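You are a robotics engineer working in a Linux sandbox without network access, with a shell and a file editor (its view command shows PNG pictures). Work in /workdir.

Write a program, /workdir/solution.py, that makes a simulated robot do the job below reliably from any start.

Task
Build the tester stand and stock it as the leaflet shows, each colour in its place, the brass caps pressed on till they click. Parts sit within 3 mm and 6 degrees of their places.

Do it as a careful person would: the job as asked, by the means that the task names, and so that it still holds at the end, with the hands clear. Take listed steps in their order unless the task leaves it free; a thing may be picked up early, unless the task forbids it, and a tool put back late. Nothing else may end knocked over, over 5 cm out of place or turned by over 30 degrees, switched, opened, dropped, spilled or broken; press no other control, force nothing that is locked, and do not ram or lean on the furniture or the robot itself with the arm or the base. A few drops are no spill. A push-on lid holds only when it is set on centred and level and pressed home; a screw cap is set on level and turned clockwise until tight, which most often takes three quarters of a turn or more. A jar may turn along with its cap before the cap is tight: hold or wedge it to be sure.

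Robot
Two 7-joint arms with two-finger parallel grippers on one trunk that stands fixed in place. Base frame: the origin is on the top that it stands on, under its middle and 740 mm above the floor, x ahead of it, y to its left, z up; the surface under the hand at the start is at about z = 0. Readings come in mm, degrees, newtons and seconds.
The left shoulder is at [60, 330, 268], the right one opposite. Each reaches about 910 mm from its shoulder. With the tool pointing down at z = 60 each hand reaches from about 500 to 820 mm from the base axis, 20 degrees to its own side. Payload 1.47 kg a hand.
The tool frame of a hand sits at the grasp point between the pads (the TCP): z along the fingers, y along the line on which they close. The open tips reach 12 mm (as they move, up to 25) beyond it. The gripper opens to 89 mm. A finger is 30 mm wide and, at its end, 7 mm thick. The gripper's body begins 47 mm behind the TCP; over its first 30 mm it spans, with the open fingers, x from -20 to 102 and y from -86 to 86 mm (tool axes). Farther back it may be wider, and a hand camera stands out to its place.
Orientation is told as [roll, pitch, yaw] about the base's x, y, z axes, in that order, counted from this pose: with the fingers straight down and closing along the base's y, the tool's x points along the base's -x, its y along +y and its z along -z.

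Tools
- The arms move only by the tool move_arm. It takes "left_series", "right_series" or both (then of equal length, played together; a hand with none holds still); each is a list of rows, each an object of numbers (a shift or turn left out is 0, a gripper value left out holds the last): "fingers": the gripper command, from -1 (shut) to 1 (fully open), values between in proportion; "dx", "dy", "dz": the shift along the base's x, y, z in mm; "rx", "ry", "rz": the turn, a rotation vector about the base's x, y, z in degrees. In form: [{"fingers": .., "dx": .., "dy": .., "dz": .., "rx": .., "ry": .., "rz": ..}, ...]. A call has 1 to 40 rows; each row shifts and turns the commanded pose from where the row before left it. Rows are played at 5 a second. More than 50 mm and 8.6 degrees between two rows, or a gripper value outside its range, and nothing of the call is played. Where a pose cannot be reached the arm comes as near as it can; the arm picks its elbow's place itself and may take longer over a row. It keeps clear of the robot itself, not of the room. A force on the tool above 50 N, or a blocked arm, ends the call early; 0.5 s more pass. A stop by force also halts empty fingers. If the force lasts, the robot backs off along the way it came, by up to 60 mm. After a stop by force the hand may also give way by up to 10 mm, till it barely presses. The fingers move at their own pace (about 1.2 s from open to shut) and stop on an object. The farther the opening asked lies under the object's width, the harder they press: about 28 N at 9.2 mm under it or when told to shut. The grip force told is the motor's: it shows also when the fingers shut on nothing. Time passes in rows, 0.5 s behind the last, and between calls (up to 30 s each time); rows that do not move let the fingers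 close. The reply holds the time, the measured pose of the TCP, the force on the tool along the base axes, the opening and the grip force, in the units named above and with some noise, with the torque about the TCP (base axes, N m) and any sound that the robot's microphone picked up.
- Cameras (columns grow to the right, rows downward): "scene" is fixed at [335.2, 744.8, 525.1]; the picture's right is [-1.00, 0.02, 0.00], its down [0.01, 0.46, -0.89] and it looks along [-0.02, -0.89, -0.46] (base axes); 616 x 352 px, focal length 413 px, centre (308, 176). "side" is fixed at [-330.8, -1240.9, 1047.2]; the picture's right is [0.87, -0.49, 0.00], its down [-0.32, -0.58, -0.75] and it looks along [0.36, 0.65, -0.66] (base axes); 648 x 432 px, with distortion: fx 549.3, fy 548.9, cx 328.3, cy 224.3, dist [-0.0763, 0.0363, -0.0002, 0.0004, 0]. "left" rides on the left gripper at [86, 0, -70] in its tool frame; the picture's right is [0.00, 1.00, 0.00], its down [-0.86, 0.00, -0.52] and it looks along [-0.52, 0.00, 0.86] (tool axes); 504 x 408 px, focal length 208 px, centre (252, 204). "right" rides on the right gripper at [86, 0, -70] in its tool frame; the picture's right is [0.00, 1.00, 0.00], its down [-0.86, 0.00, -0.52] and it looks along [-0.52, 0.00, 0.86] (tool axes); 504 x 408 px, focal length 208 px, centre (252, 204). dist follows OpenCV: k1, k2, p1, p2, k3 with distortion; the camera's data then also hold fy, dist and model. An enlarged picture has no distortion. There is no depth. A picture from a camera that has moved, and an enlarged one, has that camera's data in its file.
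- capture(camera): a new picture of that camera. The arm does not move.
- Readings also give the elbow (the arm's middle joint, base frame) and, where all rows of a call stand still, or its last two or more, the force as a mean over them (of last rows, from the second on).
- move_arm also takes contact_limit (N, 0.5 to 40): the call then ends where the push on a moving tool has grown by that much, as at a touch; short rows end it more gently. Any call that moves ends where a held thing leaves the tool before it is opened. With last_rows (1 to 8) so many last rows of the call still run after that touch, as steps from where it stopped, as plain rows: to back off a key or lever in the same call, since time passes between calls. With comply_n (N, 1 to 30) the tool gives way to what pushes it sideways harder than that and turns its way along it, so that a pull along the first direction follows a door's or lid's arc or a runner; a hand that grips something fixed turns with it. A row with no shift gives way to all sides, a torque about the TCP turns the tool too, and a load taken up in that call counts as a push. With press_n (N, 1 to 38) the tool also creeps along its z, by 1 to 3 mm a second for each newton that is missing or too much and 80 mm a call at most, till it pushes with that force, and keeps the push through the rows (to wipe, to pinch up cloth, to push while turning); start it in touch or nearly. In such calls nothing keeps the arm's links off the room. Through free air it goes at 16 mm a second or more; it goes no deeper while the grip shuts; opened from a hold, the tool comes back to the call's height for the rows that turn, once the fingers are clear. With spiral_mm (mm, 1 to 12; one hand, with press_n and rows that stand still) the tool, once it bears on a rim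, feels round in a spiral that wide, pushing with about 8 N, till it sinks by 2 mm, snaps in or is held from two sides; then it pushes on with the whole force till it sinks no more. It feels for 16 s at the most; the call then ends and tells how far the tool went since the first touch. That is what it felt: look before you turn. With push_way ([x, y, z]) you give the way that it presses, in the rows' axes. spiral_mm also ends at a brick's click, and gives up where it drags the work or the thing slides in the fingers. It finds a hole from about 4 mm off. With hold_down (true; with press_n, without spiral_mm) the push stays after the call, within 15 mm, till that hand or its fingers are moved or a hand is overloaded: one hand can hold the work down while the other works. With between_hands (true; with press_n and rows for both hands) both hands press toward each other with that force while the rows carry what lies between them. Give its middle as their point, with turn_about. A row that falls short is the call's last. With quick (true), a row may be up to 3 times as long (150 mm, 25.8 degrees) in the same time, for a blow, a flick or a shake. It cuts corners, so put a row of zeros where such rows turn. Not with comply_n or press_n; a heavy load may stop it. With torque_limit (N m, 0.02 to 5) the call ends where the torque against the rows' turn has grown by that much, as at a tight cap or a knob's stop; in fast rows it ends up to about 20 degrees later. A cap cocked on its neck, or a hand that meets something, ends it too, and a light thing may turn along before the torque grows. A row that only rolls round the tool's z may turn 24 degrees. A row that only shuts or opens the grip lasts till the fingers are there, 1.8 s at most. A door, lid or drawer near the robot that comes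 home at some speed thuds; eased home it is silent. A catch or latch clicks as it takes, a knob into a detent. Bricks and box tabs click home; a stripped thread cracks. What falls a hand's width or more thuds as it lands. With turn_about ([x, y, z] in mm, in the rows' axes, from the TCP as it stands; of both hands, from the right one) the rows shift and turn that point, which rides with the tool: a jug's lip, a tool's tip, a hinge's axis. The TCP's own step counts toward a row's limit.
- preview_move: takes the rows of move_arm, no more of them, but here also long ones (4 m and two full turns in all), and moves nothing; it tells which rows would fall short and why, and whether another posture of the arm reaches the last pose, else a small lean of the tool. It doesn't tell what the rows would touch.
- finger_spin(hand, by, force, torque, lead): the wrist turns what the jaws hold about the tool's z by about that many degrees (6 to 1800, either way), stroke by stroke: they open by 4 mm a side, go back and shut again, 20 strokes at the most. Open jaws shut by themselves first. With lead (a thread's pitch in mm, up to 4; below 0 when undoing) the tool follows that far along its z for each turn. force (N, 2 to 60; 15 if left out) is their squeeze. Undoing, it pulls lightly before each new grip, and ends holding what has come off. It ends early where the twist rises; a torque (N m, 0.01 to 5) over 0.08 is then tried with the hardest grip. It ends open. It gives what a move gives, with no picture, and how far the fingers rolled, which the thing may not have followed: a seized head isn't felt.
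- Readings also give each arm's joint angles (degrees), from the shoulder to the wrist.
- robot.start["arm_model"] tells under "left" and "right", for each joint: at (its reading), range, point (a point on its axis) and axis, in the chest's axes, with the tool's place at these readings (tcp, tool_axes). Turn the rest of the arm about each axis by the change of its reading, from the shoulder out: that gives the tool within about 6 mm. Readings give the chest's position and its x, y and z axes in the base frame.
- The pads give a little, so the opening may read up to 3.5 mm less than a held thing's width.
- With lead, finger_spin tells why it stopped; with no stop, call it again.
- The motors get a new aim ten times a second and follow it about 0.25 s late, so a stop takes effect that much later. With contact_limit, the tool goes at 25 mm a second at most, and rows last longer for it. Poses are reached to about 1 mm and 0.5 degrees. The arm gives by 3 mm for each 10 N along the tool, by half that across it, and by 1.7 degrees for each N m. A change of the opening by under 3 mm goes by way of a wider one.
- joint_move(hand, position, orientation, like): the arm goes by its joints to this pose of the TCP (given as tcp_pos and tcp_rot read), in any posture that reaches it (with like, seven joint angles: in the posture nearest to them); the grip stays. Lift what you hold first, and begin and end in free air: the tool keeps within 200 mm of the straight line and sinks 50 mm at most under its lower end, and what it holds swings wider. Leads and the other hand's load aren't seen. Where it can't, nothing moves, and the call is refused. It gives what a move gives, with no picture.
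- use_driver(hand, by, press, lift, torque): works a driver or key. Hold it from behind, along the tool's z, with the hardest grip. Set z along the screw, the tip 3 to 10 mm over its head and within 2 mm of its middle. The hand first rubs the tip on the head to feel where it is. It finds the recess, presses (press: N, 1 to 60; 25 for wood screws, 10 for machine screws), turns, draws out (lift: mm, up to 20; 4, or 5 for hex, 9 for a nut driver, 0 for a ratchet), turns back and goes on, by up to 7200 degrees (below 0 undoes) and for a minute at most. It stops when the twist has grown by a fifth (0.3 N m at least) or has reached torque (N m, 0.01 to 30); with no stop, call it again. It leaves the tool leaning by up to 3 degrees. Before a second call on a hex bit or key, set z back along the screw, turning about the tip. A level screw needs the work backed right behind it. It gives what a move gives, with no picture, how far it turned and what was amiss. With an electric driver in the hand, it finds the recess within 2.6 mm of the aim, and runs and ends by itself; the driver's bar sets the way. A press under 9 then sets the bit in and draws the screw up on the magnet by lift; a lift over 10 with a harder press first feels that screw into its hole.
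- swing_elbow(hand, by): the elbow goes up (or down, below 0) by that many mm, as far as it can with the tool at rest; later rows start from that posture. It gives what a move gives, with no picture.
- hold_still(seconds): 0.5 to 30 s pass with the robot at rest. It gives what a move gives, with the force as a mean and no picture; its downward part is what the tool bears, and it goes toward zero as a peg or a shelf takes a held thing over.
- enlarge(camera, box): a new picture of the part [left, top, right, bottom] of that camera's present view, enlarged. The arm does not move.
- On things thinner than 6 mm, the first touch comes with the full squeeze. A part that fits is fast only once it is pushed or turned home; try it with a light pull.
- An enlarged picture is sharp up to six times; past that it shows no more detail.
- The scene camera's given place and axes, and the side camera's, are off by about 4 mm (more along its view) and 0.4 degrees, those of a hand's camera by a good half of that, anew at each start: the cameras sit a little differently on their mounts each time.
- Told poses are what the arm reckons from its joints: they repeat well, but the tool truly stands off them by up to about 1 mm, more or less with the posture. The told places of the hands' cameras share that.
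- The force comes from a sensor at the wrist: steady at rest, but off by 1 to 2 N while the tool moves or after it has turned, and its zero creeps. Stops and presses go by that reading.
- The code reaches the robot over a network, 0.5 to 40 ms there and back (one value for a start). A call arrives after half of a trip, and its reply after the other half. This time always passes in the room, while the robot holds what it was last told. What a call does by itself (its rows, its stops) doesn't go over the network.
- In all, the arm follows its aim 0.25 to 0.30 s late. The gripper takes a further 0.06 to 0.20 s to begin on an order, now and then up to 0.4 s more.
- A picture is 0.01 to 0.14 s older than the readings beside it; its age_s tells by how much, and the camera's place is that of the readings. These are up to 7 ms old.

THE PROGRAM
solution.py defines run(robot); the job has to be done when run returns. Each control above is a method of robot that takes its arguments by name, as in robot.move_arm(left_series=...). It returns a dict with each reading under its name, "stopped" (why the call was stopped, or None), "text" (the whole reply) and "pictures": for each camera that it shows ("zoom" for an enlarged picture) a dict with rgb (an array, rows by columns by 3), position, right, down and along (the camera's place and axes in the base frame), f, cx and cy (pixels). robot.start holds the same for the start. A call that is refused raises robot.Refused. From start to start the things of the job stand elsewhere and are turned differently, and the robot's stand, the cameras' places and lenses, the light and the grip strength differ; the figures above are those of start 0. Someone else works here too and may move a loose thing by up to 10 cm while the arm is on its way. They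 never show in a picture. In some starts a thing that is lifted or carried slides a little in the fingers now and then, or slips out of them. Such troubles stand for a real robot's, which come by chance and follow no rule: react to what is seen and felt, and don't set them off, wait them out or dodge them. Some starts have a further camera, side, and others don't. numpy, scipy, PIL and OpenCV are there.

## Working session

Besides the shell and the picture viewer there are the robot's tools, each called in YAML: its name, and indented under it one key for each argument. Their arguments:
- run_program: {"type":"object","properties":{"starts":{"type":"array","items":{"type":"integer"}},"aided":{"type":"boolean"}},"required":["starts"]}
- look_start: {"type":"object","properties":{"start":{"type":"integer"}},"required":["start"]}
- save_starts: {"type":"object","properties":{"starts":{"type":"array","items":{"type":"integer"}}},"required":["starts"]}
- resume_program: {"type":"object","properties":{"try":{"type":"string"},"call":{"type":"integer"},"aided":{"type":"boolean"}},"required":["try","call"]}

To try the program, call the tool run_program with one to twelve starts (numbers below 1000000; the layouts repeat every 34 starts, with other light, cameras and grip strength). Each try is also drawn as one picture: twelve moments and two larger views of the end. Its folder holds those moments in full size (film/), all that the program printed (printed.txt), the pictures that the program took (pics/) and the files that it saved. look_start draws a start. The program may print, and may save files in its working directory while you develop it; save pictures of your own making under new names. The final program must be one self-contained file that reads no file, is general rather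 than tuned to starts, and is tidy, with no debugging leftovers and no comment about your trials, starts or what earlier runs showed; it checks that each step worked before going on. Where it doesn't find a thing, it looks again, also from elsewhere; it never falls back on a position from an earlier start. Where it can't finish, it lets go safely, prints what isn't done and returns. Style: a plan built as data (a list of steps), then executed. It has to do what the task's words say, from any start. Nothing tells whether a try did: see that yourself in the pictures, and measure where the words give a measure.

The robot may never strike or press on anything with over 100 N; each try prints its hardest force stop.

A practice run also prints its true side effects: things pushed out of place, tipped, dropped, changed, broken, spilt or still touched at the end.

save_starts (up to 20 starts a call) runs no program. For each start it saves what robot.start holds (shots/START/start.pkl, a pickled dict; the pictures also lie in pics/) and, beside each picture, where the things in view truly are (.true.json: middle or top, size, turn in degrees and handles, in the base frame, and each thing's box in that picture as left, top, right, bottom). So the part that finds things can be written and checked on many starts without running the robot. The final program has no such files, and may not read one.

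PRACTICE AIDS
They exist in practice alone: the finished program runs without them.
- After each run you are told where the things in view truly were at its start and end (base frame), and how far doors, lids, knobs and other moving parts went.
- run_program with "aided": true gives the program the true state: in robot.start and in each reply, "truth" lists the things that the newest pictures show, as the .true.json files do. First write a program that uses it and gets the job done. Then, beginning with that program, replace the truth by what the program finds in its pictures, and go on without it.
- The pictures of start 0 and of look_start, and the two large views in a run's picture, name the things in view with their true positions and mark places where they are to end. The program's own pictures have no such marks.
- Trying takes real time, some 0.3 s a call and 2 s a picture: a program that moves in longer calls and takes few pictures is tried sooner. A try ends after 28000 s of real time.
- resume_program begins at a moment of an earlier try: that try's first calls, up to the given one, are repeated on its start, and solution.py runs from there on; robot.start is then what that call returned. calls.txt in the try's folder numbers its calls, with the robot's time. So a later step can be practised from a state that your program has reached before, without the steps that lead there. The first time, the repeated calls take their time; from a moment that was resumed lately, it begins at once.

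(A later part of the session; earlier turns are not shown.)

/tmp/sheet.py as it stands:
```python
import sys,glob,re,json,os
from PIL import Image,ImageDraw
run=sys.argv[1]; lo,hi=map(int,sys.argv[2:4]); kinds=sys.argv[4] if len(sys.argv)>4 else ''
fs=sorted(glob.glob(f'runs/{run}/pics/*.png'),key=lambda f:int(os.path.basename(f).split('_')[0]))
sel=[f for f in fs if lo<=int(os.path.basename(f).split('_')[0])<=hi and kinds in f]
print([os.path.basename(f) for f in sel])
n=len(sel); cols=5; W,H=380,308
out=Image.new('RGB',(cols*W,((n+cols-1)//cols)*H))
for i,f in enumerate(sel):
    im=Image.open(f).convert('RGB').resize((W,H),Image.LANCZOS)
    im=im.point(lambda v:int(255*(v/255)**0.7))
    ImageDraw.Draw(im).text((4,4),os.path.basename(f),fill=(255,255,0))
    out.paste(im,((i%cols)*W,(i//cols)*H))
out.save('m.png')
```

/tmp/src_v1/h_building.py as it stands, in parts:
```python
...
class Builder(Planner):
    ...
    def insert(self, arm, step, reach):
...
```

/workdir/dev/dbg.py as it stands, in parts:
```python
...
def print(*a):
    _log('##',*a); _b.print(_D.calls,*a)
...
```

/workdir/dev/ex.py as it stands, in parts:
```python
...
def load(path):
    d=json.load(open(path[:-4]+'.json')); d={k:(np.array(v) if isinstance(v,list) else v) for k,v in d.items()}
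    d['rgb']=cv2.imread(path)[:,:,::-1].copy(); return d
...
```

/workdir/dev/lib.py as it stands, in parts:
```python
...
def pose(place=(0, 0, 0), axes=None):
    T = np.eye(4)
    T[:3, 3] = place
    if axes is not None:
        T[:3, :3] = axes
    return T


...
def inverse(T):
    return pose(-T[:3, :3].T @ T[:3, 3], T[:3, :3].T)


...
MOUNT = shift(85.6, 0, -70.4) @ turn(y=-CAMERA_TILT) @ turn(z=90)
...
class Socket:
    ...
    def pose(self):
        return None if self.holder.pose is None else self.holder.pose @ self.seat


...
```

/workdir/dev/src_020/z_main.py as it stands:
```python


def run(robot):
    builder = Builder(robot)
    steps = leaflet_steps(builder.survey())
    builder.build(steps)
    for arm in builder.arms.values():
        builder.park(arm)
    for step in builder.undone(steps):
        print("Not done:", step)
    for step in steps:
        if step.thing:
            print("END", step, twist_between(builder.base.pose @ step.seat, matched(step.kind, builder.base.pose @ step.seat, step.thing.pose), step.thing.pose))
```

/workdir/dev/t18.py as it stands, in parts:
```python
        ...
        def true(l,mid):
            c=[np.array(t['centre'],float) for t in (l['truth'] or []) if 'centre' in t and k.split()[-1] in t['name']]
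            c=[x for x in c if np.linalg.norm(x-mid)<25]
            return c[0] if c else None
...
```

```bash
cd /workdir; cat dev/state.py; cat dev/drop.py; cat dev/ed.py; cat build.sh; sed -n 1,80p dev/mock.py; cat src/z_main.py
```

```text
"""Rebuilds a Builder from a logged look."""
from replay import *
import top as _top, copy
class _Dummy:
    pass
def builder(run,n=10**6):
    R=Run(run); n=max(k for k in R.L if k<=n); l=R.L[n]
    b=Builder.__new__(Builder); f=R.finder(n); b.__dict__.update(f.__dict__); b.whim=0
    b.base,b.leaflet,b.rack,b.board=b.things[:4]; b.parts=b.things[4:]
    layout=leaflet_steps(COLOURS); b.seats=[Socket(s.kind,b.base,s.seat) for s in layout]
    b.sockets=[Socket(k,b.rack,T) for k,T,_ in RACK_PLACES]+b.seats
    for t,(k,c,T,h) in zip(b.things,l['things']): t.socket=None if h is None else b.sockets[h]
    for s,so in zip(layout,b.seats): s.socket=so
    for h,a in b.arms.items(): a.joints=PARKED.copy(); a.tool=a.aim=link_poses(h,PARKED)[-1]; a.width=OPEN
    sides=[t.middle()[1] for t in b.resting()]
    b.keep_out=fences(b.leaflet.pose[0,3]+238,min(sides)-120,max(sides)+120)
    b.locked=[]; b.movable=b.parts
    return R,b,layout
def near(b,p): return min(b.resting(),key=lambda t:np.linalg.norm(t.middle()-p)+1000*(not t.kind.grips))


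# ---- development: forced drops
_D.cap=1350; _D.plan=None; _D.pending=None; _D.seen={}
def _release(m,arm):
    _log('DROP',arm.load,arm.load.middle().round())
    m.jaws(arm,arm.width+9); m.jaws(arm,0)
def _after_clasp(m,r,c,ch,*a,**k):
    if not r or m.other(ch.arm).width<OPEN-1 and gap(m.other(ch.arm).tool,ch.arm.tool)[0]<300: return
    if _D.plan is None:
        _D.rng=g=np.random.default_rng(int(abs(m.base.middle()[:2].round(-1)@[1000,1]))+SALT)
        _D.plan=[(KINDS[i],g.integers(COUNT[KINDS[i]])) for i in g.choice(len(KINDS),NDROP,replace=False,p=np.array(WEIGHT)/sum(WEIGHT))]
    kind=ch.thing.kind; n=_D.seen[kind]=_D.seen.get(kind,-1)+1
    if (kind,n) in _D.plan:
        if _D.rng.random()<0.75:
            m.climb(ch.arm,[_D.rng.uniform(25,110)/5]*5); _release(m,ch.arm)
        _D.pending=_D.rng.uniform(0.1,0.8)
_wrap(Builder,'clasp',_after_clasp)
def _before_swing(m,arm,joints,*a):
    if _D.pending and arm.load:
        u,_D.pending=_D.pending,None
        m.swing(arm,arm.joints+(joints-arm.joints)*u); _release(m,arm)
_wrap(Mover,'swing',None,_before_swing)
_wrap(Builder,'hand_over',lambda m,r,c,a,b:_log('HANDED',a.thing),lambda m,a,b:_log('HANDOVER',a.thing,'%.1f %.1f'%(a.place.cost,b.pick.cost),'then w%g'%b.grasp.width))
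KINDS=[CHEEK,SHELF,BOTTLE,JAR,PLATE,POST,SIGN,CAP]; COUNT={CHEEK:2,SHELF:1,BOTTLE:4,JAR:4,PLATE:4,POST:2,SIGN:1,CAP:2}
SALT=2; NDROP=4; WEIGHT=[1,1,1,1,1.3,1.2,1.6,1.6]
def sub(path, old, new, count=1):
    path='/workdir/'+path
    s=open(path).read(); assert old in s, (path, old); open(path,'w').write(s.replace(old,new,count))
#!/bin/bash
# concatenates the sources; further files given as arguments are appended
cd /workdir
cat src/[a-z]_*.py "$@" > solution.py
cat src/[a-z]_*.py > dev/lib.py
python3 -m py_compile solution.py
"""Truth-based stand-in for the robot and the vision: tests planning and flow."""
import sys,pickle,time,glob; sys.path[:0]=['/workdir/dev','/workdir']
import lib
from lib import *
np.set_printoptions(suppress=True,precision=1,linewidth=200)
K={k.name:k for k in (LEAFLET,BASE,RACK,BOARD,CHEEK,POST,SIGN,PLATE,SHELF,BOTTLE,JAR,CAP)}
class Mock:
    class Refused(Exception): pass
    def __init__(s,n):
        s.start=pickle.load(open(f'/workdir/shots/{n}/start.pkl','rb')); s.st=dict(s.start); s.st['stopped']=None; s.st['text']=''; s.n=0; s.b=None; s.expect=0; s.drop=None
    def set(s,h,q,text=''):
        T=link_poses(h,q)[-1]
        s.st[h+'_tcp_pos']=T[:3,3].tolist(); s.st[h+'_tcp_rot']=Rotation.from_matrix((T@DOWN)[:3,:3]).as_euler('xyz',degrees=True).tolist(); s.st[h+'_joint angles']=list(q); s.n+=1
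        if s.b and s.b.arms[h].load:
            a=s.b.arms[h]; s.b.truth[a.load]=T@a.hold
            if s.drop and s.drop(a): s.st[h+'_width']=0
        return dict(s.st,text=text)
    def joint_move(s,hand,position,orientation,like): return s.set(hand,np.array(like))
    def capture(s,camera): s.n+=1; return dict(pictures={camera:s.start['pictures'][camera]})
    def enlarge(s,camera,box): s.n+=1; return dict(pictures={'zoom':s.start['pictures'][camera]})
    def move_arm(s,left_series=None,right_series=None,**o):
        h='left' if left_series else 'right'; q=np.array(s.st[h+'_joint angles']); T=link_poses(h,q)[-1]
        rows=left_series or right_series; assert len(rows)<=40
        for r in rows:
            d=np.array([r.get(k,0) for k in('dx','dy','dz','rx','ry','rz')]); assert np.linalg.norm(d[:3])<=50 and np.linalg.norm(d[3:])<=8.6
            T=pose(T[:3,3]+d[:3],(turn(*d[3:])@T)[:3,:3])
            if 'fingers' in r: s.st[h+'_width']=max((r['fingers']+1)/2*OPEN,s.expect if r['fingers']==-1 else 0)
        if np.abs([[r.get(k,0) for k in('dx','dy','dz','rx','ry','rz')] for r in rows]).max()>0:
            Q=postures(h,T,0.5)
            if len(Q): q=Q[np.argmin(((Q-q)**2).sum(1))]
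            else: print('UNREACHABLE')
        return s.set(h,q,'heard: snap' if 'press_n' in o else '')
def world(n): return [(K[k],c,T) for k,c,T,*_ in pickle.load(open(f'/workdir/dev/world{n}.pkl','rb'))]
class B(Builder):
    verbose=False
    def __init__(s,n):
        r=Mock(n); super().__init__(r); r.b=s; s.truth={}; s.moves=[]; W=world(n)
        for t in s.things:
            k=[i for i,w in enumerate(W) if w[0] is t.kind and w[1]==t.colour][0]; s.truth[t]=W.pop(k)[2]
    def known(s):
        for t in s.things: s.settle(t,s.truth[t])
        sides=[t.middle()[1] for t in s.resting()]; s.keep_out=fences(s.things[1].pose[0,3]+238,min(sides)-120,max(sides)+120)
        steps=leaflet_steps(COLOURS)
        for st,so in zip(steps,s.seats): st.socket=so
        return steps
    def look(s,arm,*a,**k): s.robot.n+=1; return View(arm.wide,arm,[])
    def sights(s,*a): return []
    def search(s,th,views): return None if s.truth[th] is None else Fit(th.kind,s.truth[th],.7,.9,100)
    def fit(s,th,sights,T,sigma,frame=None):
        W=s.truth[th]
        if W is not None and misfit(th.kind,T,W)<3*sigma[:3].max()+1.5: return Fit(th.kind,matched(th.kind,W,T),.7,.9,100)
        return Fit(th.kind,T,.1,.1,100)
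    def calibrate(s,*a): pass
    def read_leaflet(s,*a): return COLOURS
    def pick(s,ch,wary):
        s.robot.expect=ch.grasp.width; th=ch.thing
        s.moves.append('%s %s%.1f w%g t%d>%d'%(th,ch.arm.hand[0],ch.cost,ch.grasp.width,angle(th.pose[:3,2],UP),angle(ch.place.part[:3,2],UP)))
        if s.verbose: print(s.moves[-1])
        super().pick(ch,wary)
    def drag(s,ch):
        s.robot.expect=0; s.moves.append('DRAG %.1f %s'%(ch.cost,(ch.place.part[:3,3]-ch.pick.part[:3,3]).round()))
        super().drag(ch); T=ch.thing.pose; th=ch.thing; th.pose=None
        P=np.vstack([th.kind.strokes.mean(1)])
        while s.sinking(th,apply(shift(z=-1)@T,P))<0.3: T=shift(z=-1)@T
        th.pose=s.truth[th]=T
    def tried(s,th,views,T): return s.fit(th,[],T,LOOSE/3)
    def clasp(s,ch,part):
        s.robot.expect=ch.grasp.width; return super().clasp(ch,part)
    def hand_over(s,a,b):
        s.moves.append('HAND %.1f %.1f'%(a.place.cost,b.pick.cost)); super().hand_over(a,b)
    def scatter(s,th,at,rng,spread=45,rest=None):
        """a random resting pose on the table, the board, the rack or the base, near `at`"""
        sides=[np.eye(4),turn(180,0,0),turn(90,0,0),turn(0,90,0)]
        P={CHEEK:[.1,0,.8,.1],SHELF:[.7,.15,.15,0],BOTTLE:[.1,0,.9,0],JAR:[.35,.25,.4,0],PLATE:[0,0,1,0],POST:[0,0,1,0],SIGN:[0,0,1,0],CAP:[.4,.35,.25,0]}[th.kind]
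        rest=sides[rng.choice(4,p=P) if rest is None else rest]
        for i in range(3000):
            p=np.r_[at[:2]+rng.normal(size=2)*(spread+i/20),0]; fl=[]
            for o in s.things[:4]:
                if o.kind is not LEAFLET and (np.abs(apply(inverse(s.truth[o]),p))[:2]<o.kind.corners.max(0)[:2]).all(): p[2]=o.kind.solids[0].half[2]*2
            T=pose(p)@turn(z=rng.uniform(0,360))@laid(th.kind,rest)
def run(robot):
    builder = Builder(robot)
    try:
        steps = builder.survey()
    except Setback as trouble:
        builder.withdraw()
        print("Nothing is done:", trouble)
        return
    builder.build(steps)
    builder.withdraw()
    undone = builder.undone(steps)
    print("Not done: " + "; ".join(map(str, undone)) if undone else "The stand is built and stocked.")
```

save_starts:
  starts: [20,54,88]

```text
shots/20: start.pkl, pics/000_scene.true.json, pics/000_right.true.json, pics/000_left.true.json, pics/000_side.true.json
shots/54: start.pkl, pics/000_scene.true.json, pics/000_right.true.json, pics/000_left.true.json, pics/000_side.true.json
shots/88: start.pkl, pics/000_scene.true.json, pics/000_right.true.json, pics/000_left.true.json, pics/000_side.true.json
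```

```bash
cd /workdir; python3 - <<'E'
import json,glob
for s in (20,54,88):
    seen={}
    for f in glob.glob(f'shots/{s}/pics/*.true.json'):
        d=json.load(open(f))
        L=d if isinstance(d,list) else d.get('things',d)
        for t in L:
            seen[json.dumps({k:v for k,v in t.items() if k not in('box',)})]=1
    for k in seen:
        if any(w in k for w in('serum','base','shelf')): print(s,k[:230])
E
python3 -c "
from PIL import Image
out=Image.new('RGB',(1800,600))
for i,s in enumerate((20,54,88)):
    im=Image.open(f'shots/{s}/pics/000_scene.png').convert('RGB'); print(im.size)
    W,H=im.size
    out.paste(im.crop((int(W*.3),int(H*.35),int(W*.3)+230,int(H*.35)+230)).resize((600,600),Image.LANCZOS),(600*i,0))
out.save('m.png')"; sed -n 80,140p dev/mock.py; ls dev; ls dev/world* | wc -l
```

```text
20 {"name": "tester stand base", "centre": [280.0, -120.0, 13.0], "size": [300.0, 172.0, 26.0], "yaw": -90.0, "tilt": 0, "foot_top_z": [0.0, 26.0]}
20 {"name": "shelf cheek", "centre": [240.0, -395.0, 49.0], "size": [12.0, 50.0, 80.0], "yaw": -90.0, "tilt": 0, "foot_top_z": [9.0, 89.0]}
20 {"name": "shelf cheek", "centre": [325.0, -395.0, 49.0], "size": [12.0, 50.0, 80.0], "yaw": -90.0, "tilt": 0, "foot_top_z": [9.0, 89.0]}
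20 {"name": "bottle shelf", "centre": [345.0, -513.0, 19.0], "size": [290.0, 50.0, 20.0], "yaw": 0.0, "tilt": 0, "foot_top_z": [9.0, 29.0]}
20 {"name": "purple serum tester", "centre": [346.0, 189.0, 57.0], "size": [30.0, 30.0, 96.0], "yaw": -146.0, "tilt": 0, "foot_top_z": [9.0, 105.0]}
20 {"name": "pink serum tester", "centre": [414.0, -1.0, 48.0], "size": [30.0, 30.0, 96.0], "yaw": -138.0, "tilt": 0, "foot_top_z": [0.0, 96.0]}
20 {"name": "green serum tester", "centre": [542.0, -134.0, 48.0], "size": [30.0, 30.0, 96.0], "yaw": -113.0, "tilt": 0, "foot_top_z": [0.0, 96.0]}
54 {"name": "tester stand base", "centre": [280.0, -120.0, 13.0], "size": [300.0, 172.0, 26.0], "yaw": -90.0, "tilt": 0, "foot_top_z": [0.0, 26.0]}
54 {"name": "shelf cheek", "centre": [240.0, -395.0, 49.0], "size": [12.0, 50.0, 80.0], "yaw": -90.0, "tilt": 0, "foot_top_z": [9.0, 89.0]}
54 {"name": "shelf cheek", "centre": [325.0, -395.0, 49.0], "size": [12.0, 50.0, 80.0], "yaw": -90.0, "tilt": 0, "foot_top_z": [9.0, 89.0]}
54 {"name": "bottle shelf", "centre": [345.0, -513.0, 19.0], "size": [290.0, 50.0, 20.0], "yaw": 0.0, "tilt": 0, "foot_top_z": [9.0, 29.0]}
54 {"name": "purple serum tester", "centre": [346.0, 189.0, 57.0], "size": [30.0, 30.0, 96.0], "yaw": -146.0, "tilt": 0, "foot_top_z": [9.0, 105.0]}
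54 {"name": "pink serum tester", "centre": [414.0, -1.0, 48.0], "size": [30.0, 30.0, 96.0], "yaw": -138.0, "tilt": 0, "foot_top_z": [0.0, 96.0]}
54 {"name": "green serum tester", "centre": [542.0, -134.0, 48.0], "size": [30.0, 30.0, 96.0], "yaw": -113.0, "tilt": 0, "foot_top_z": [0.0, 96.0]}
88 {"name": "tester stand base", "centre": [280.0, -120.0, 13.0], "size": [300.0, 172.0, 26.0], "yaw": -90.0, "tilt": 0, "foot_top_z": [0.0, 26.0]}
88 {"name": "shelf cheek", "centre": [240.0, -395.0, 49.0], "size": [12.0, 50.0, 80.0], "yaw": -90.0, "tilt": 0, "foot_top_z": [9.0, 89.0]}
88 {"name": "shelf cheek", "centre": [325.0, -395.0, 49.0], "size": [12.0, 50.0, 80.0], "yaw": -90.0, "tilt": 0, "foot_top_z": [9.0, 89.0]}
88 {"name": "bottle shelf", "centre": [345.0, -513.0, 19.0], "size": [290.0, 50.0, 20.0], "yaw": 0.0, "tilt": 0, "foot_top_z": [9.0, 29.0]}
88 {"name": "purple serum tester", "centre": [346.0, 189.0, 57.0], "size": [30.0, 30.0, 96.0], "yaw": -146.0, "tilt": 0, "foot_top_z": [9.0, 105.0]}
88 {"name": "pink serum tester", "centre": [414.0, -1.0, 48.0], "size": [30.0, 30.0, 96.0], "yaw": -138.0, "tilt": 0, "foot_top_z": [0.0, 96.0]}
88 {"name": "green serum tester", "centre": [542.0, -134.0, 48.0], "size": [30.0, 30.0, 96.0], "yaw": -113.0, "tilt": 0, "foot_top_z": [0.0, 96.0]}
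(616, 352)
(616, 352)
(616, 352)
            T=pose(p)@turn(z=rng.uniform(0,360))@laid(th.kind,rest)
            sol=[x for o in s.things if o is not th and s.truth[o] is not None for x in placed(s.truth[o],o.kind.solids)]+MAST+FEET+[rod(100,0,300)._replace(pose=shift(*SHOULDER[h][:2],150)) for h in HANDS]
            if room(carried(shift(z=.6)@T,th.kind.balls),sol)>0.3: return T
if __name__=='__main__':
    for a in sys.argv[1:]:
        n,seed=map(int,a.split(':')); b=B(n); rng=np.random.default_rng(seed); t=time.process_time(); out=[]
        def drop(arm):
            if seed and rng.random()<0.012:
                b.truth[arm.load]=b.scatter(arm.load,arm.tool[:3,3],rng); return True
        b.robot.drop=drop; lib.Builder=lambda r:b; lib.print=lambda *x: out.append(' '.join(map(str,x)))
        lib.run(b.robot); print(a,b.robot.n,'calls %.0fs'%(time.process_time()-t),len(b.moves),'moves',out,flush=True)
__pycache__
bench.py
caps.py
crop.py
dbg.py
drop.py
e40.py
e41.py
ed.py
ex.py
exp1.py
exp2.py
exp3.py
exp4.py
kin0.py
lib.py
mock.py
model_main.py
open0.py
ov0.png
ov10.png
ov11.png
ov12.png
ov13.png
ov3.png
ov7.png
ov8.png
plates.py
pole.py
replay.py
res.py
res.txt
runb.sh
show.py
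src_020
state.py
stats.py
survey_main.py
t1.py
t10.py
t11.py
t12.py
t13.py
t14.py
t15.py
t16.py
t17.py
t18.py
t19.py
t2.py
t20.py
t21.py
t22.py
t23.py
t24.py
t25.py
t26.py
t27.py
t28.py
t29.py
t3.py
t30.py
t31.py
t32.py
t4.py
t5.py
t6.py
t7.py
t8.py
t9.py
top.py
vis.py
world0.pkl
world10.pkl
world11.pkl
world12.pkl
world13.pkl
world14.pkl
world2.pkl
world3.pkl
world7.pkl
world8.pkl
10
```

View /workdir/m.png

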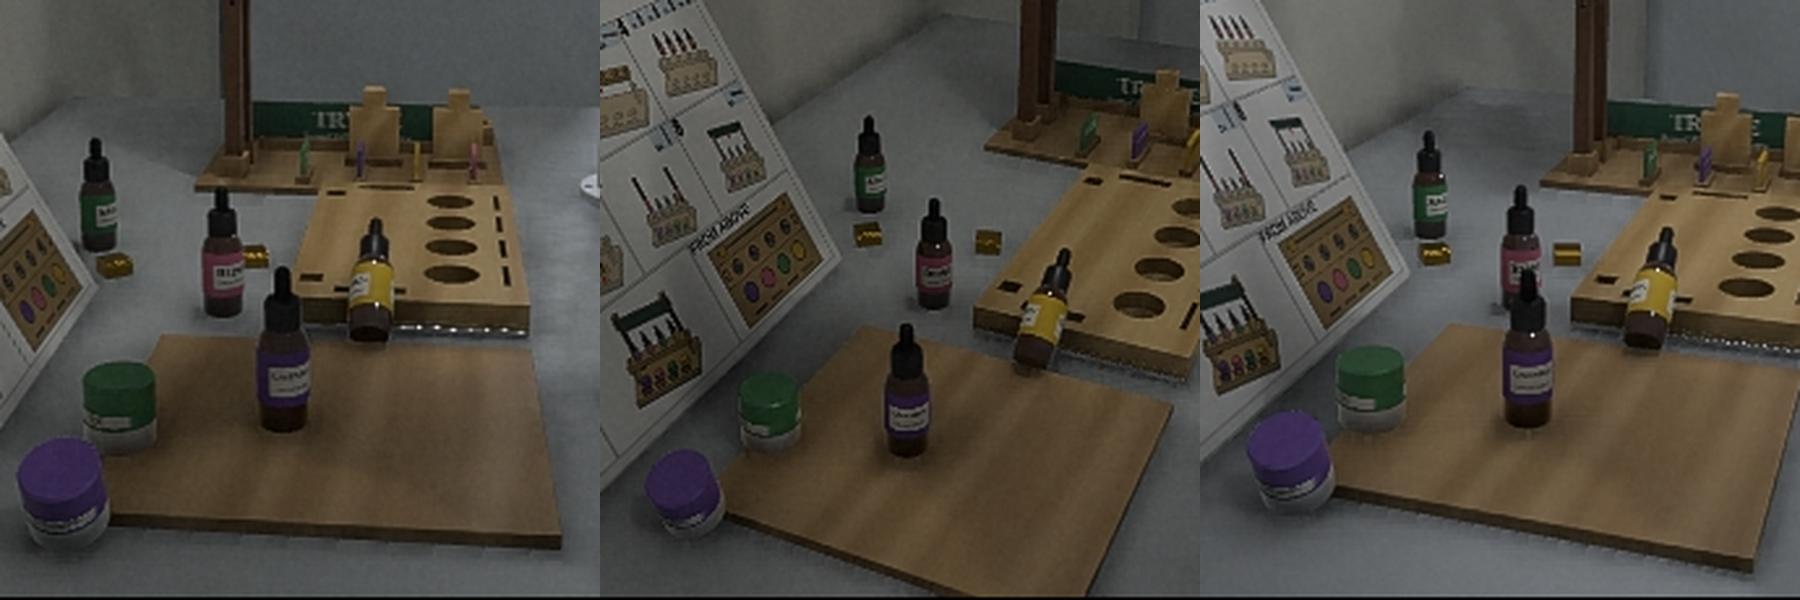

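```bash
cd /workdir; for s in 21 22 23 24 25 26 27 28 29 30 31; do echo "== $s $(wc -l < runs/035_start$s/calls.txt) $(tail -1 runs/035_start$s/calls.txt)"; cat runs/035_start$s/printed.txt; done; python3 - <<'E'
import glob,os
r='/workdir/runs/035_start28'
fs=sorted(glob.glob(r+'/pics/*.png'),key=lambda f:int(os.path.basename(f).split('_')[0]))
calls=[l.split() for l in open(r+'/calls.txt')]
pc=[c for c in calls if c[3] in('capture','enlarge')]
fs=[f for f in fs if not os.path.basename(f).startswith('000')]
print(' '.join(f"{c[0]}@{c[1]}={os.path.basename(f)[:-4]}" for c,f in zip(pc,fs) if int(c[0])>420 and 'zoom' in f))
E
```

```text
== 21 598 598 974.9 s joint_move
green name plate at +31 mm: no free way for the right arm
green name plate at +31 mm: the green name plate is not where it was
The stand is built and stocked.
== 22 533 533 815.7 s joint_move
The stand is built and stocked.
== 23 621 621 979.3 s joint_move
purple serum bottle at -93 mm: the purple serum bottle slipped out of the fingers
header sign at +0 mm: the header sign slipped out of the fingers
brass cap at -110 mm: the brass cap slipped out of the fingers
The stand is built and stocked.
== 24 559 559 943.9 s joint_move
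brass cap at +110 mm: the hand does not get down to the brass cap
The stand is built and stocked.
== 25 540 540 861.9 s joint_move
The stand is built and stocked.
== 26 579 579 947.9 s joint_move
shelf at +0 mm: the hand does not get down to the shelf
The stand is built and stocked.
== 27 540 540 838.4 s joint_move
The stand is built and stocked.
== 28 678 678 1113.7 s joint_move
forked post at +110 mm: the forked post does not go in
forked post at +110 mm: the forked post does not go in
The stand is built and stocked.
== 29 577 577 896.1 s joint_move
The stand is built and stocked.
== 30 592 592 924.5 s joint_move
The stand is built and stocked.
== 31 537 537 877.0 s joint_move
The stand is built and stocked.
422@691.2=466_zoom 424@694.2=468_zoom 431@706.6=476_zoom 434@713.2=479_zoom 446@727.1=491_zoom 449@732.7=494_zoom 451@736.1=496_zoom 458@749.4=504_zoom 461@755.4=507_zoom 464@757.9=510_zoom 467@764.3=513_zoom 470@767.0=516_zoom 473@773.3=519_zoom 476@775.8=522_zoom 479@782.3=526_zoom 487@794.5=536_zoom 493@806.6=542_zoom 500@818.0=549_zoom 502@823.8=552_zoom 504@826.5=554_zoom 506@829.8=556_zoom 511@842.1=561_zoom 513@843.7=563_zoom 520@857.5=570_zoom 523@863.4=573_zoom 526@866.0=576_zoom 529@872.6=580_zoom 532@875.0=583_zoom 535@881.5=586_zoom 538@884.2=589_zoom 541@890.9=592_zoom 547@901.4=598_zoom 556@920.2=608_zoom 558@926.0=610_zoom 560@928.7=612_zoom 562@931.1=614_zoom 567@943.0=619_zoom 569@944.5=621_zoom 576@957.5=628_zoom 579@961.6=631_zoom 590@975.0=643_zoom 594@980.5=647_zoom 596@985.1=649_zoom 602@994.2=655_zoom 605@996.4=658_zoom 613@1017.7=666_zoom 616@1019.7=669_zoom 618@1024.3=672_zoom 625@1033.5=679_zoom 628@1036.7=682_zoom 640@1052.5=694_zoom 645@1060.9=699_zoom 647@1066.3=701_zoom 653@1076.0=707_zoom 656@1078.4=711_zoom 667@1093.5=722_zoom 671@1100.0=726_zoom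 673@1102.6=728_zoom 675@1108.5=730_zoom 677@1111.1=732_zoom
```

```bash
cd /workdir; sed -n 443,580p runs/035_start28/calls.txt | awk '{printf "%s:%s:%s ", $1,$2,substr($4,1,4)} END {print ""}' | fold -w 200; python3 /tmp/sheet.py 035_start28 491 645 zoom; python3 -c "
from PIL import Image
im=Image.open('/workdir/m.png'); im.resize((im.width*4//5,im.height*4//5),Image.LANCZOS).save('/workdir/m.png')"
```

```text
443:725.3:move 444:727.1:move 445:727.1:capt 446:727.1:enla 447:732.7:join 448:732.7:capt 449:732.7:enla 450:736.0:move 451:736.1:enla 452:738.3:move 453:739.7:move 454:741.9:move 455:748.3:join 456:7
49.3:join 457:749.4:capt 458:749.4:enla 459:755.4:move 460:755.4:capt 461:755.4:enla 462:757.9:move 463:757.9:capt 464:757.9:enla 465:764.3:move 466:764.3:capt 467:764.3:enla 468:767.0:move 469:767.0:
capt 470:767.0:enla 471:773.2:move 472:773.3:capt 473:773.3:enla 474:775.8:move 475:775.8:capt 476:775.8:enla 477:782.2:move 478:782.2:capt 479:782.3:enla 480:784.7:move 481:785.7:move 482:787.9:join 
483:789.7:join 484:792.4:join 485:794.5:join 486:794.5:capt 487:794.5:enla 488:800.2:move 489:803.2:move 490:804.7:move 491:806.5:move 492:806.5:capt 493:806.6:enla 494:808.6:move 495:808.7:capt 496:8
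12.1:join 497:813.5:join 498:815.5:join 499:817.9:join 500:818.0:enla 501:823.8:join 502:823.8:enla 503:826.5:join 504:826.5:enla 505:829.7:join 506:829.8:enla 507:835.9:join 508:837.4:join 509:839.9:
join 510:842.1:join 511:842.1:enla 512:843.7:move 513:843.7:enla 514:846.4:move 515:847.8:move 516:850.0:move 517:855.4:join 518:857.4:join 519:857.4:capt 520:857.5:enla 521:863.4:move 522:863.4:capt 
523:863.4:enla 524:865.9:move 525:865.9:capt 526:866.0:enla 527:872.5:move 528:872.6:capt 529:872.6:enla 530:875.0:move 531:875.0:capt 532:875.0:enla 533:881.5:move 534:881.5:capt 535:881.5:enla 536:8
84.2:move 537:884.2:capt 538:884.2:enla 539:890.9:move 540:890.9:capt 541:890.9:enla 542:893.3:move 543:894.3:move 544:898.4:join 545:901.4:join 546:901.4:capt 547:901.4:enla 548:904.4:move 549:905.6:
move 550:907.6:move 551:907.6:capt 552:914.2:join 553:915.5:join 554:917.4:join 555:920.1:join 556:920.2:enla 557:926.0:join 558:926.0:enla 559:928.6:join 560:928.7:enla 561:931.1:join 562:931.1:enla 
563:936.3:join 564:938.8:join 565:941.6:join 566:943.0:join 567:943.0:enla 568:944.5:move 569:944.5:enla 570:947.1:move 571:948.5:move 572:950.7:move 573:955.1:join 574:957.5:join 575:957.5:capt 576:9
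57.5:enla 577:961.5:move 578:961.5:capt 579:961.6:enla 580:962.5:move 
['491_zoom.png', '494_zoom.png', '496_zoom.png', '504_zoom.png', '507_zoom.png', '510_zoom.png', '513_zoom.png', '516_zoom.png', '519_zoom.png', '522_zoom.png', '526_zoom.png', '536_zoom.png', '542_zoom.png', '549_zoom.png', '552_zoom.png', '554_zoom.png', '556_zoom.png', '561_zoom.png', '563_zoom.png', '570_zoom.png', '573_zoom.png', '576_zoom.png', '580_zoom.png', '583_zoom.png', '586_zoom.png', '589_zoom.png', '592_zoom.png', '598_zoom.png', '608_zoom.png', '610_zoom.png', '612_zoom.png', '614_zoom.png', '619_zoom.png', '621_zoom.png', '628_zoom.png', '631_zoom.png', '643_zoom.png']
```

View /workdir/m.png

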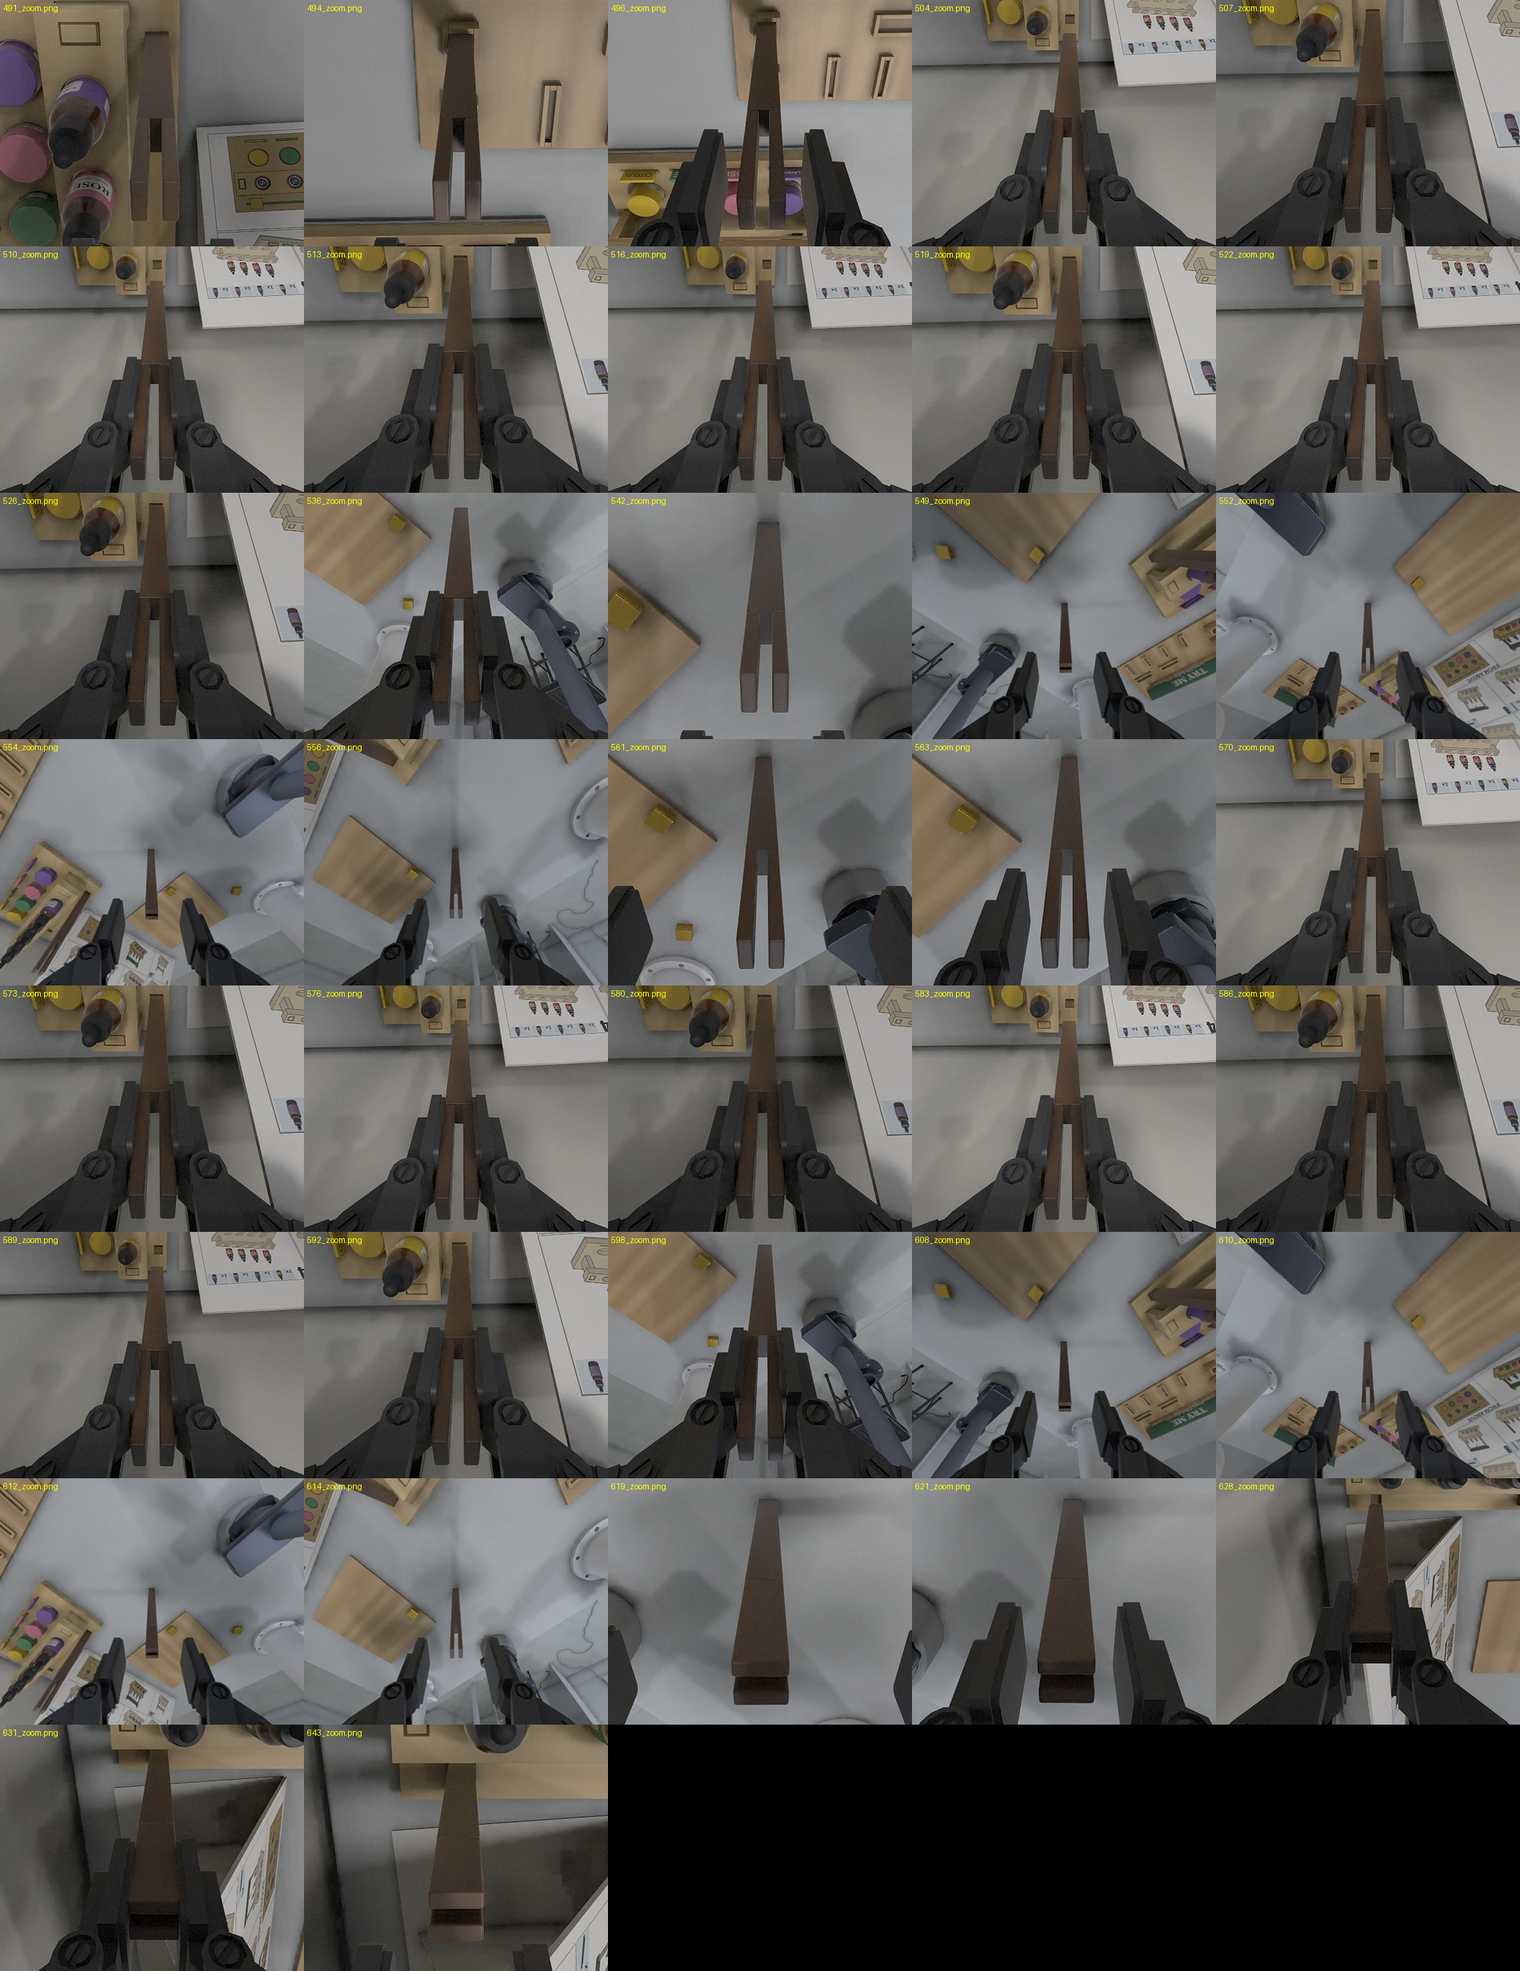

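save_starts:
  starts: [28,32,33]

```text
shots/28: start.pkl, pics/000_scene.true.json, pics/000_right.true.json, pics/000_left.true.json, pics/000_side.true.json
shots/32: start.pkl, pics/000_scene.true.json, pics/000_right.true.json, pics/000_left.true.json, pics/000_side.true.json
shots/33: start.pkl, pics/000_scene.true.json, pics/000_right.true.json, pics/000_left.true.json, pics/000_side.true.json
```

```bash
cd /workdir; cat src/b_arm.py | sed -n 95,164p; python3 - <<'E'
import json,glob,sys
sys.path.insert(0,'dev')
from lib import *
np.set_printoptions(suppress=True,precision=1,linewidth=200)
seen={}
for f in glob.glob(f'shots/28/pics/*.true.json'):
    d=json.load(open(f)); L=d if isinstance(d,list) else d.get('things',d)
    for t in L: seen[t['name']+str(t.get('centre'))]=t
for k,t in seen.items():
    if not any(w in k for w in('serum','cream','plate','cheek')): print({a:b for a,b in t.items() if a!='box'})
for n in ('503_*','506_*','512_*','518_*','525_*','572_*','579_*','627_*','630_*'):
    for f in glob.glob('runs/035_start28/pics/'+n+'.json'):
        d=json.load(open(f)); 
        C=pose(d['position'],np.c_[d['right'],d['down'],d['along']]); T=C@inverse(MOUNT)
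        print(f[-16:],T[:3,3],'z',T[:3,2].round(2)*100,'x',T[:3,0]*100)
E
```

```text
        if k - 1 in (3, 5):
            place = place + out[-1][..., :3, :3] @ steps[k - 1]
        elif k == 2:
            place = place + axes @ steps[k]
        T = np.zeros(radians.shape[:-1] + (4, 4))
        T[..., :3, :3], T[..., :3, 3], T[..., 3, 3] = axes @ FLANGE if k == 6 else axes, place, 1
        out.append(T)
    return out


def link_balls(hand, links):
    return [carried(T, balls * [1, -SIDE[hand], 1, 1]) for T, balls in zip(links, LINK_BALLS)]


def postures(hand, tool, step=4.0):
    """The postures that put the tool at this pose, one set for each value of the last joint."""
    last = np.radians(span(172, step))
    sixth = tool[:3, :3] @ FLANGE @ _about(2, -last)
    line = tool[:3, 3] - sixth @ WRIST - SHOULDER[hand]
    upper, fore = np.linalg.norm(UPPER_ARM), np.linalg.norm(FOREARM)
    bend = ((line ** 2).sum(1) - upper ** 2 - fore ** 2) / (2 * upper * fore)
    fourth = (np.arccos(np.clip(bend, -1, 1)) + np.arctan2(UPPER_ARM[0], UPPER_ARM[2])
              - np.arctan2(FOREARM[0], FOREARM[2]))
    folded = UPPER_ARM + _about(1, fourth) @ FOREARM
    slant = np.arctan2(folded[:, 0], folded[:, 2])
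    along = unit(line)
    share = (along * sixth[:, :, 1]).sum(1)
    normal = unit(sixth[:, :, 1] - share[:, None] * along)
    cosine = -share / (np.tan(fourth - slant) * np.sqrt(1 - share ** 2 + 1e-12))
    valid = (np.abs(bend) < 1) & (np.abs(cosine) < 1)
    sine = np.sqrt(np.clip(1 - cosine ** 2, 0, 1))
    out = []
    for swivel in (1, -1):
        across = cosine[:, None] * normal + swivel * sine[:, None] * np.cross(along, normal)
        third = np.stack([across, np.cross(along, across), along], -1) @ _about(1, -slant)
        rest = np.swapaxes(third @ _about(1, fourth), 1, 2) @ sixth
        for s in (1, -1):
            out.append(np.stack([
                np.arctan2(s * third[:, 1, 2], s * third[:, 0, 2]),
                s * np.arccos(np.clip(third[:, 2, 2], -1, 1)),
                np.arctan2(s * third[:, 2, 1], -s * third[:, 2, 0]), fourth,
                np.arctan2(-rest[:, 0, 1], rest[:, 1, 1]),
                np.arctan2(-rest[:, 2, 0], rest[:, 2, 2]), last], 1)[valid])
    joints = np.degrees(np.vstack(out)) * SENSE[hand]
    return joints[joint_slack(joints) > 1.5]


def joint_slack(joints):
    return np.minimum(joints - LIMITS[:, 0], LIMITS[:, 1] - joints).min(-1)


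def self_room(links, tool_balls):
    """Room between the far end of an arm and its own column and upper arm."""
    column = np.concatenate(links[:2], -2)
    return np.minimum(ball_room(np.concatenate([links[4], links[5], tool_balls], -2), column),
                      ball_room(tool_balls, np.concatenate([links[2], links[3]], -2)))


def strain(hand, joints):
    """How awkward postures are: elbow low or aside, joints near their ends, arm stretched."""
    links = link_poses(hand, joints)
    elbow, wrist = (links[k][..., :3, 3] - SHOULDER[hand] for k in (2, 4))
    aside = np.abs((elbow * unit(np.cross(wrist, UP))).sum(-1))
    ends = np.minimum(joints - LIMITS[:, 0], LIMITS[:, 1] - joints)
    return (aside / 120 + np.maximum(60 - elbow[..., 2], 0) / 40
            + (np.maximum(14 - ends, 0) ** 2).sum(-1) / 50
            + (np.abs(joints[..., [0, 2, 4]]) ** 2).sum(-1) / 150 ** 2
            + np.maximum(np.linalg.norm(wrist, axis=-1) - 600, 0) ** 2 / 500)


{'name': 'tester stand base', 'centre': [532.0, -157.0, 13.0], 'size': [300.0, 172.0, 26.0], 'yaw': -1.0, 'tilt': 0, 'foot_top_z': [0.0, 26.0]}
{'name': 'forked post', 'centre': [453.0, -407.0, 120.0], 'size': [16.0, 16.0, 222.0], 'yaw': -92.0, 'tilt': 0, 'foot_top_z': [9.0, 231.0]}
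{'name': 'forked post', 'centre': [456.0, -352.0, 120.0], 'size': [16.0, 16.0, 222.0], 'yaw': -92.0, 'tilt': 0, 'foot_top_z': [9.0, 231.0]}
{'name': 'bottle shelf', 'centre': [305.0, -595.0, 16.0], 'size': [290.0, 50.0, 20.0], 'yaw': -144.0, 'tilt': 3, 'foot_top_z': [0.0, 33.0]}
{'name': 'header sign', 'centre': [336.0, -458.0, 35.0], 'size': [256.0, 4.0, 52.0], 'yaw': -2.0, 'tilt': 0, 'foot_top_z': [9.0, 61.0]}
s/503_right.json [643.5 -90.  345.8] z [  -1.    0. -100.] x [-100.     2.3    0.6]
s/506_right.json [644.  -89.8 232.1] z [   1.    0. -100.] x [-100.     1.5   -0.6]
s/512_right.json [644.4 -90.3 231.9] z [   0.    1. -100.] x [-100.     1.4   -0.4]
s/518_right.json [643.6 -89.8 232. ] z [   0.    1. -100.] x [-100.     2.    -0.1]
s/525_right.json [643.6 -89.4 232. ] z [   0.    1. -100.] x [-100.     1.9   -0. ]
s/572_right.json [643.4 -89.9 232. ] z [   1.    0. -100.] x [-100.     1.9   -0.9]
s/579_right.json [643.2 -89.8 231.8] z [   1.    0. -100.] x [-100.     1.1   -0.7]
s/627_right.json [644.4 -84.9 315.8] z [ -0. -13. -99.] x [ -2.7 -99.1  13.5]
s/630_right.json [643.5 -86.4 241.5] z [ -0. -12. -99.] x [ -2.7 -99.2  12.5]
```

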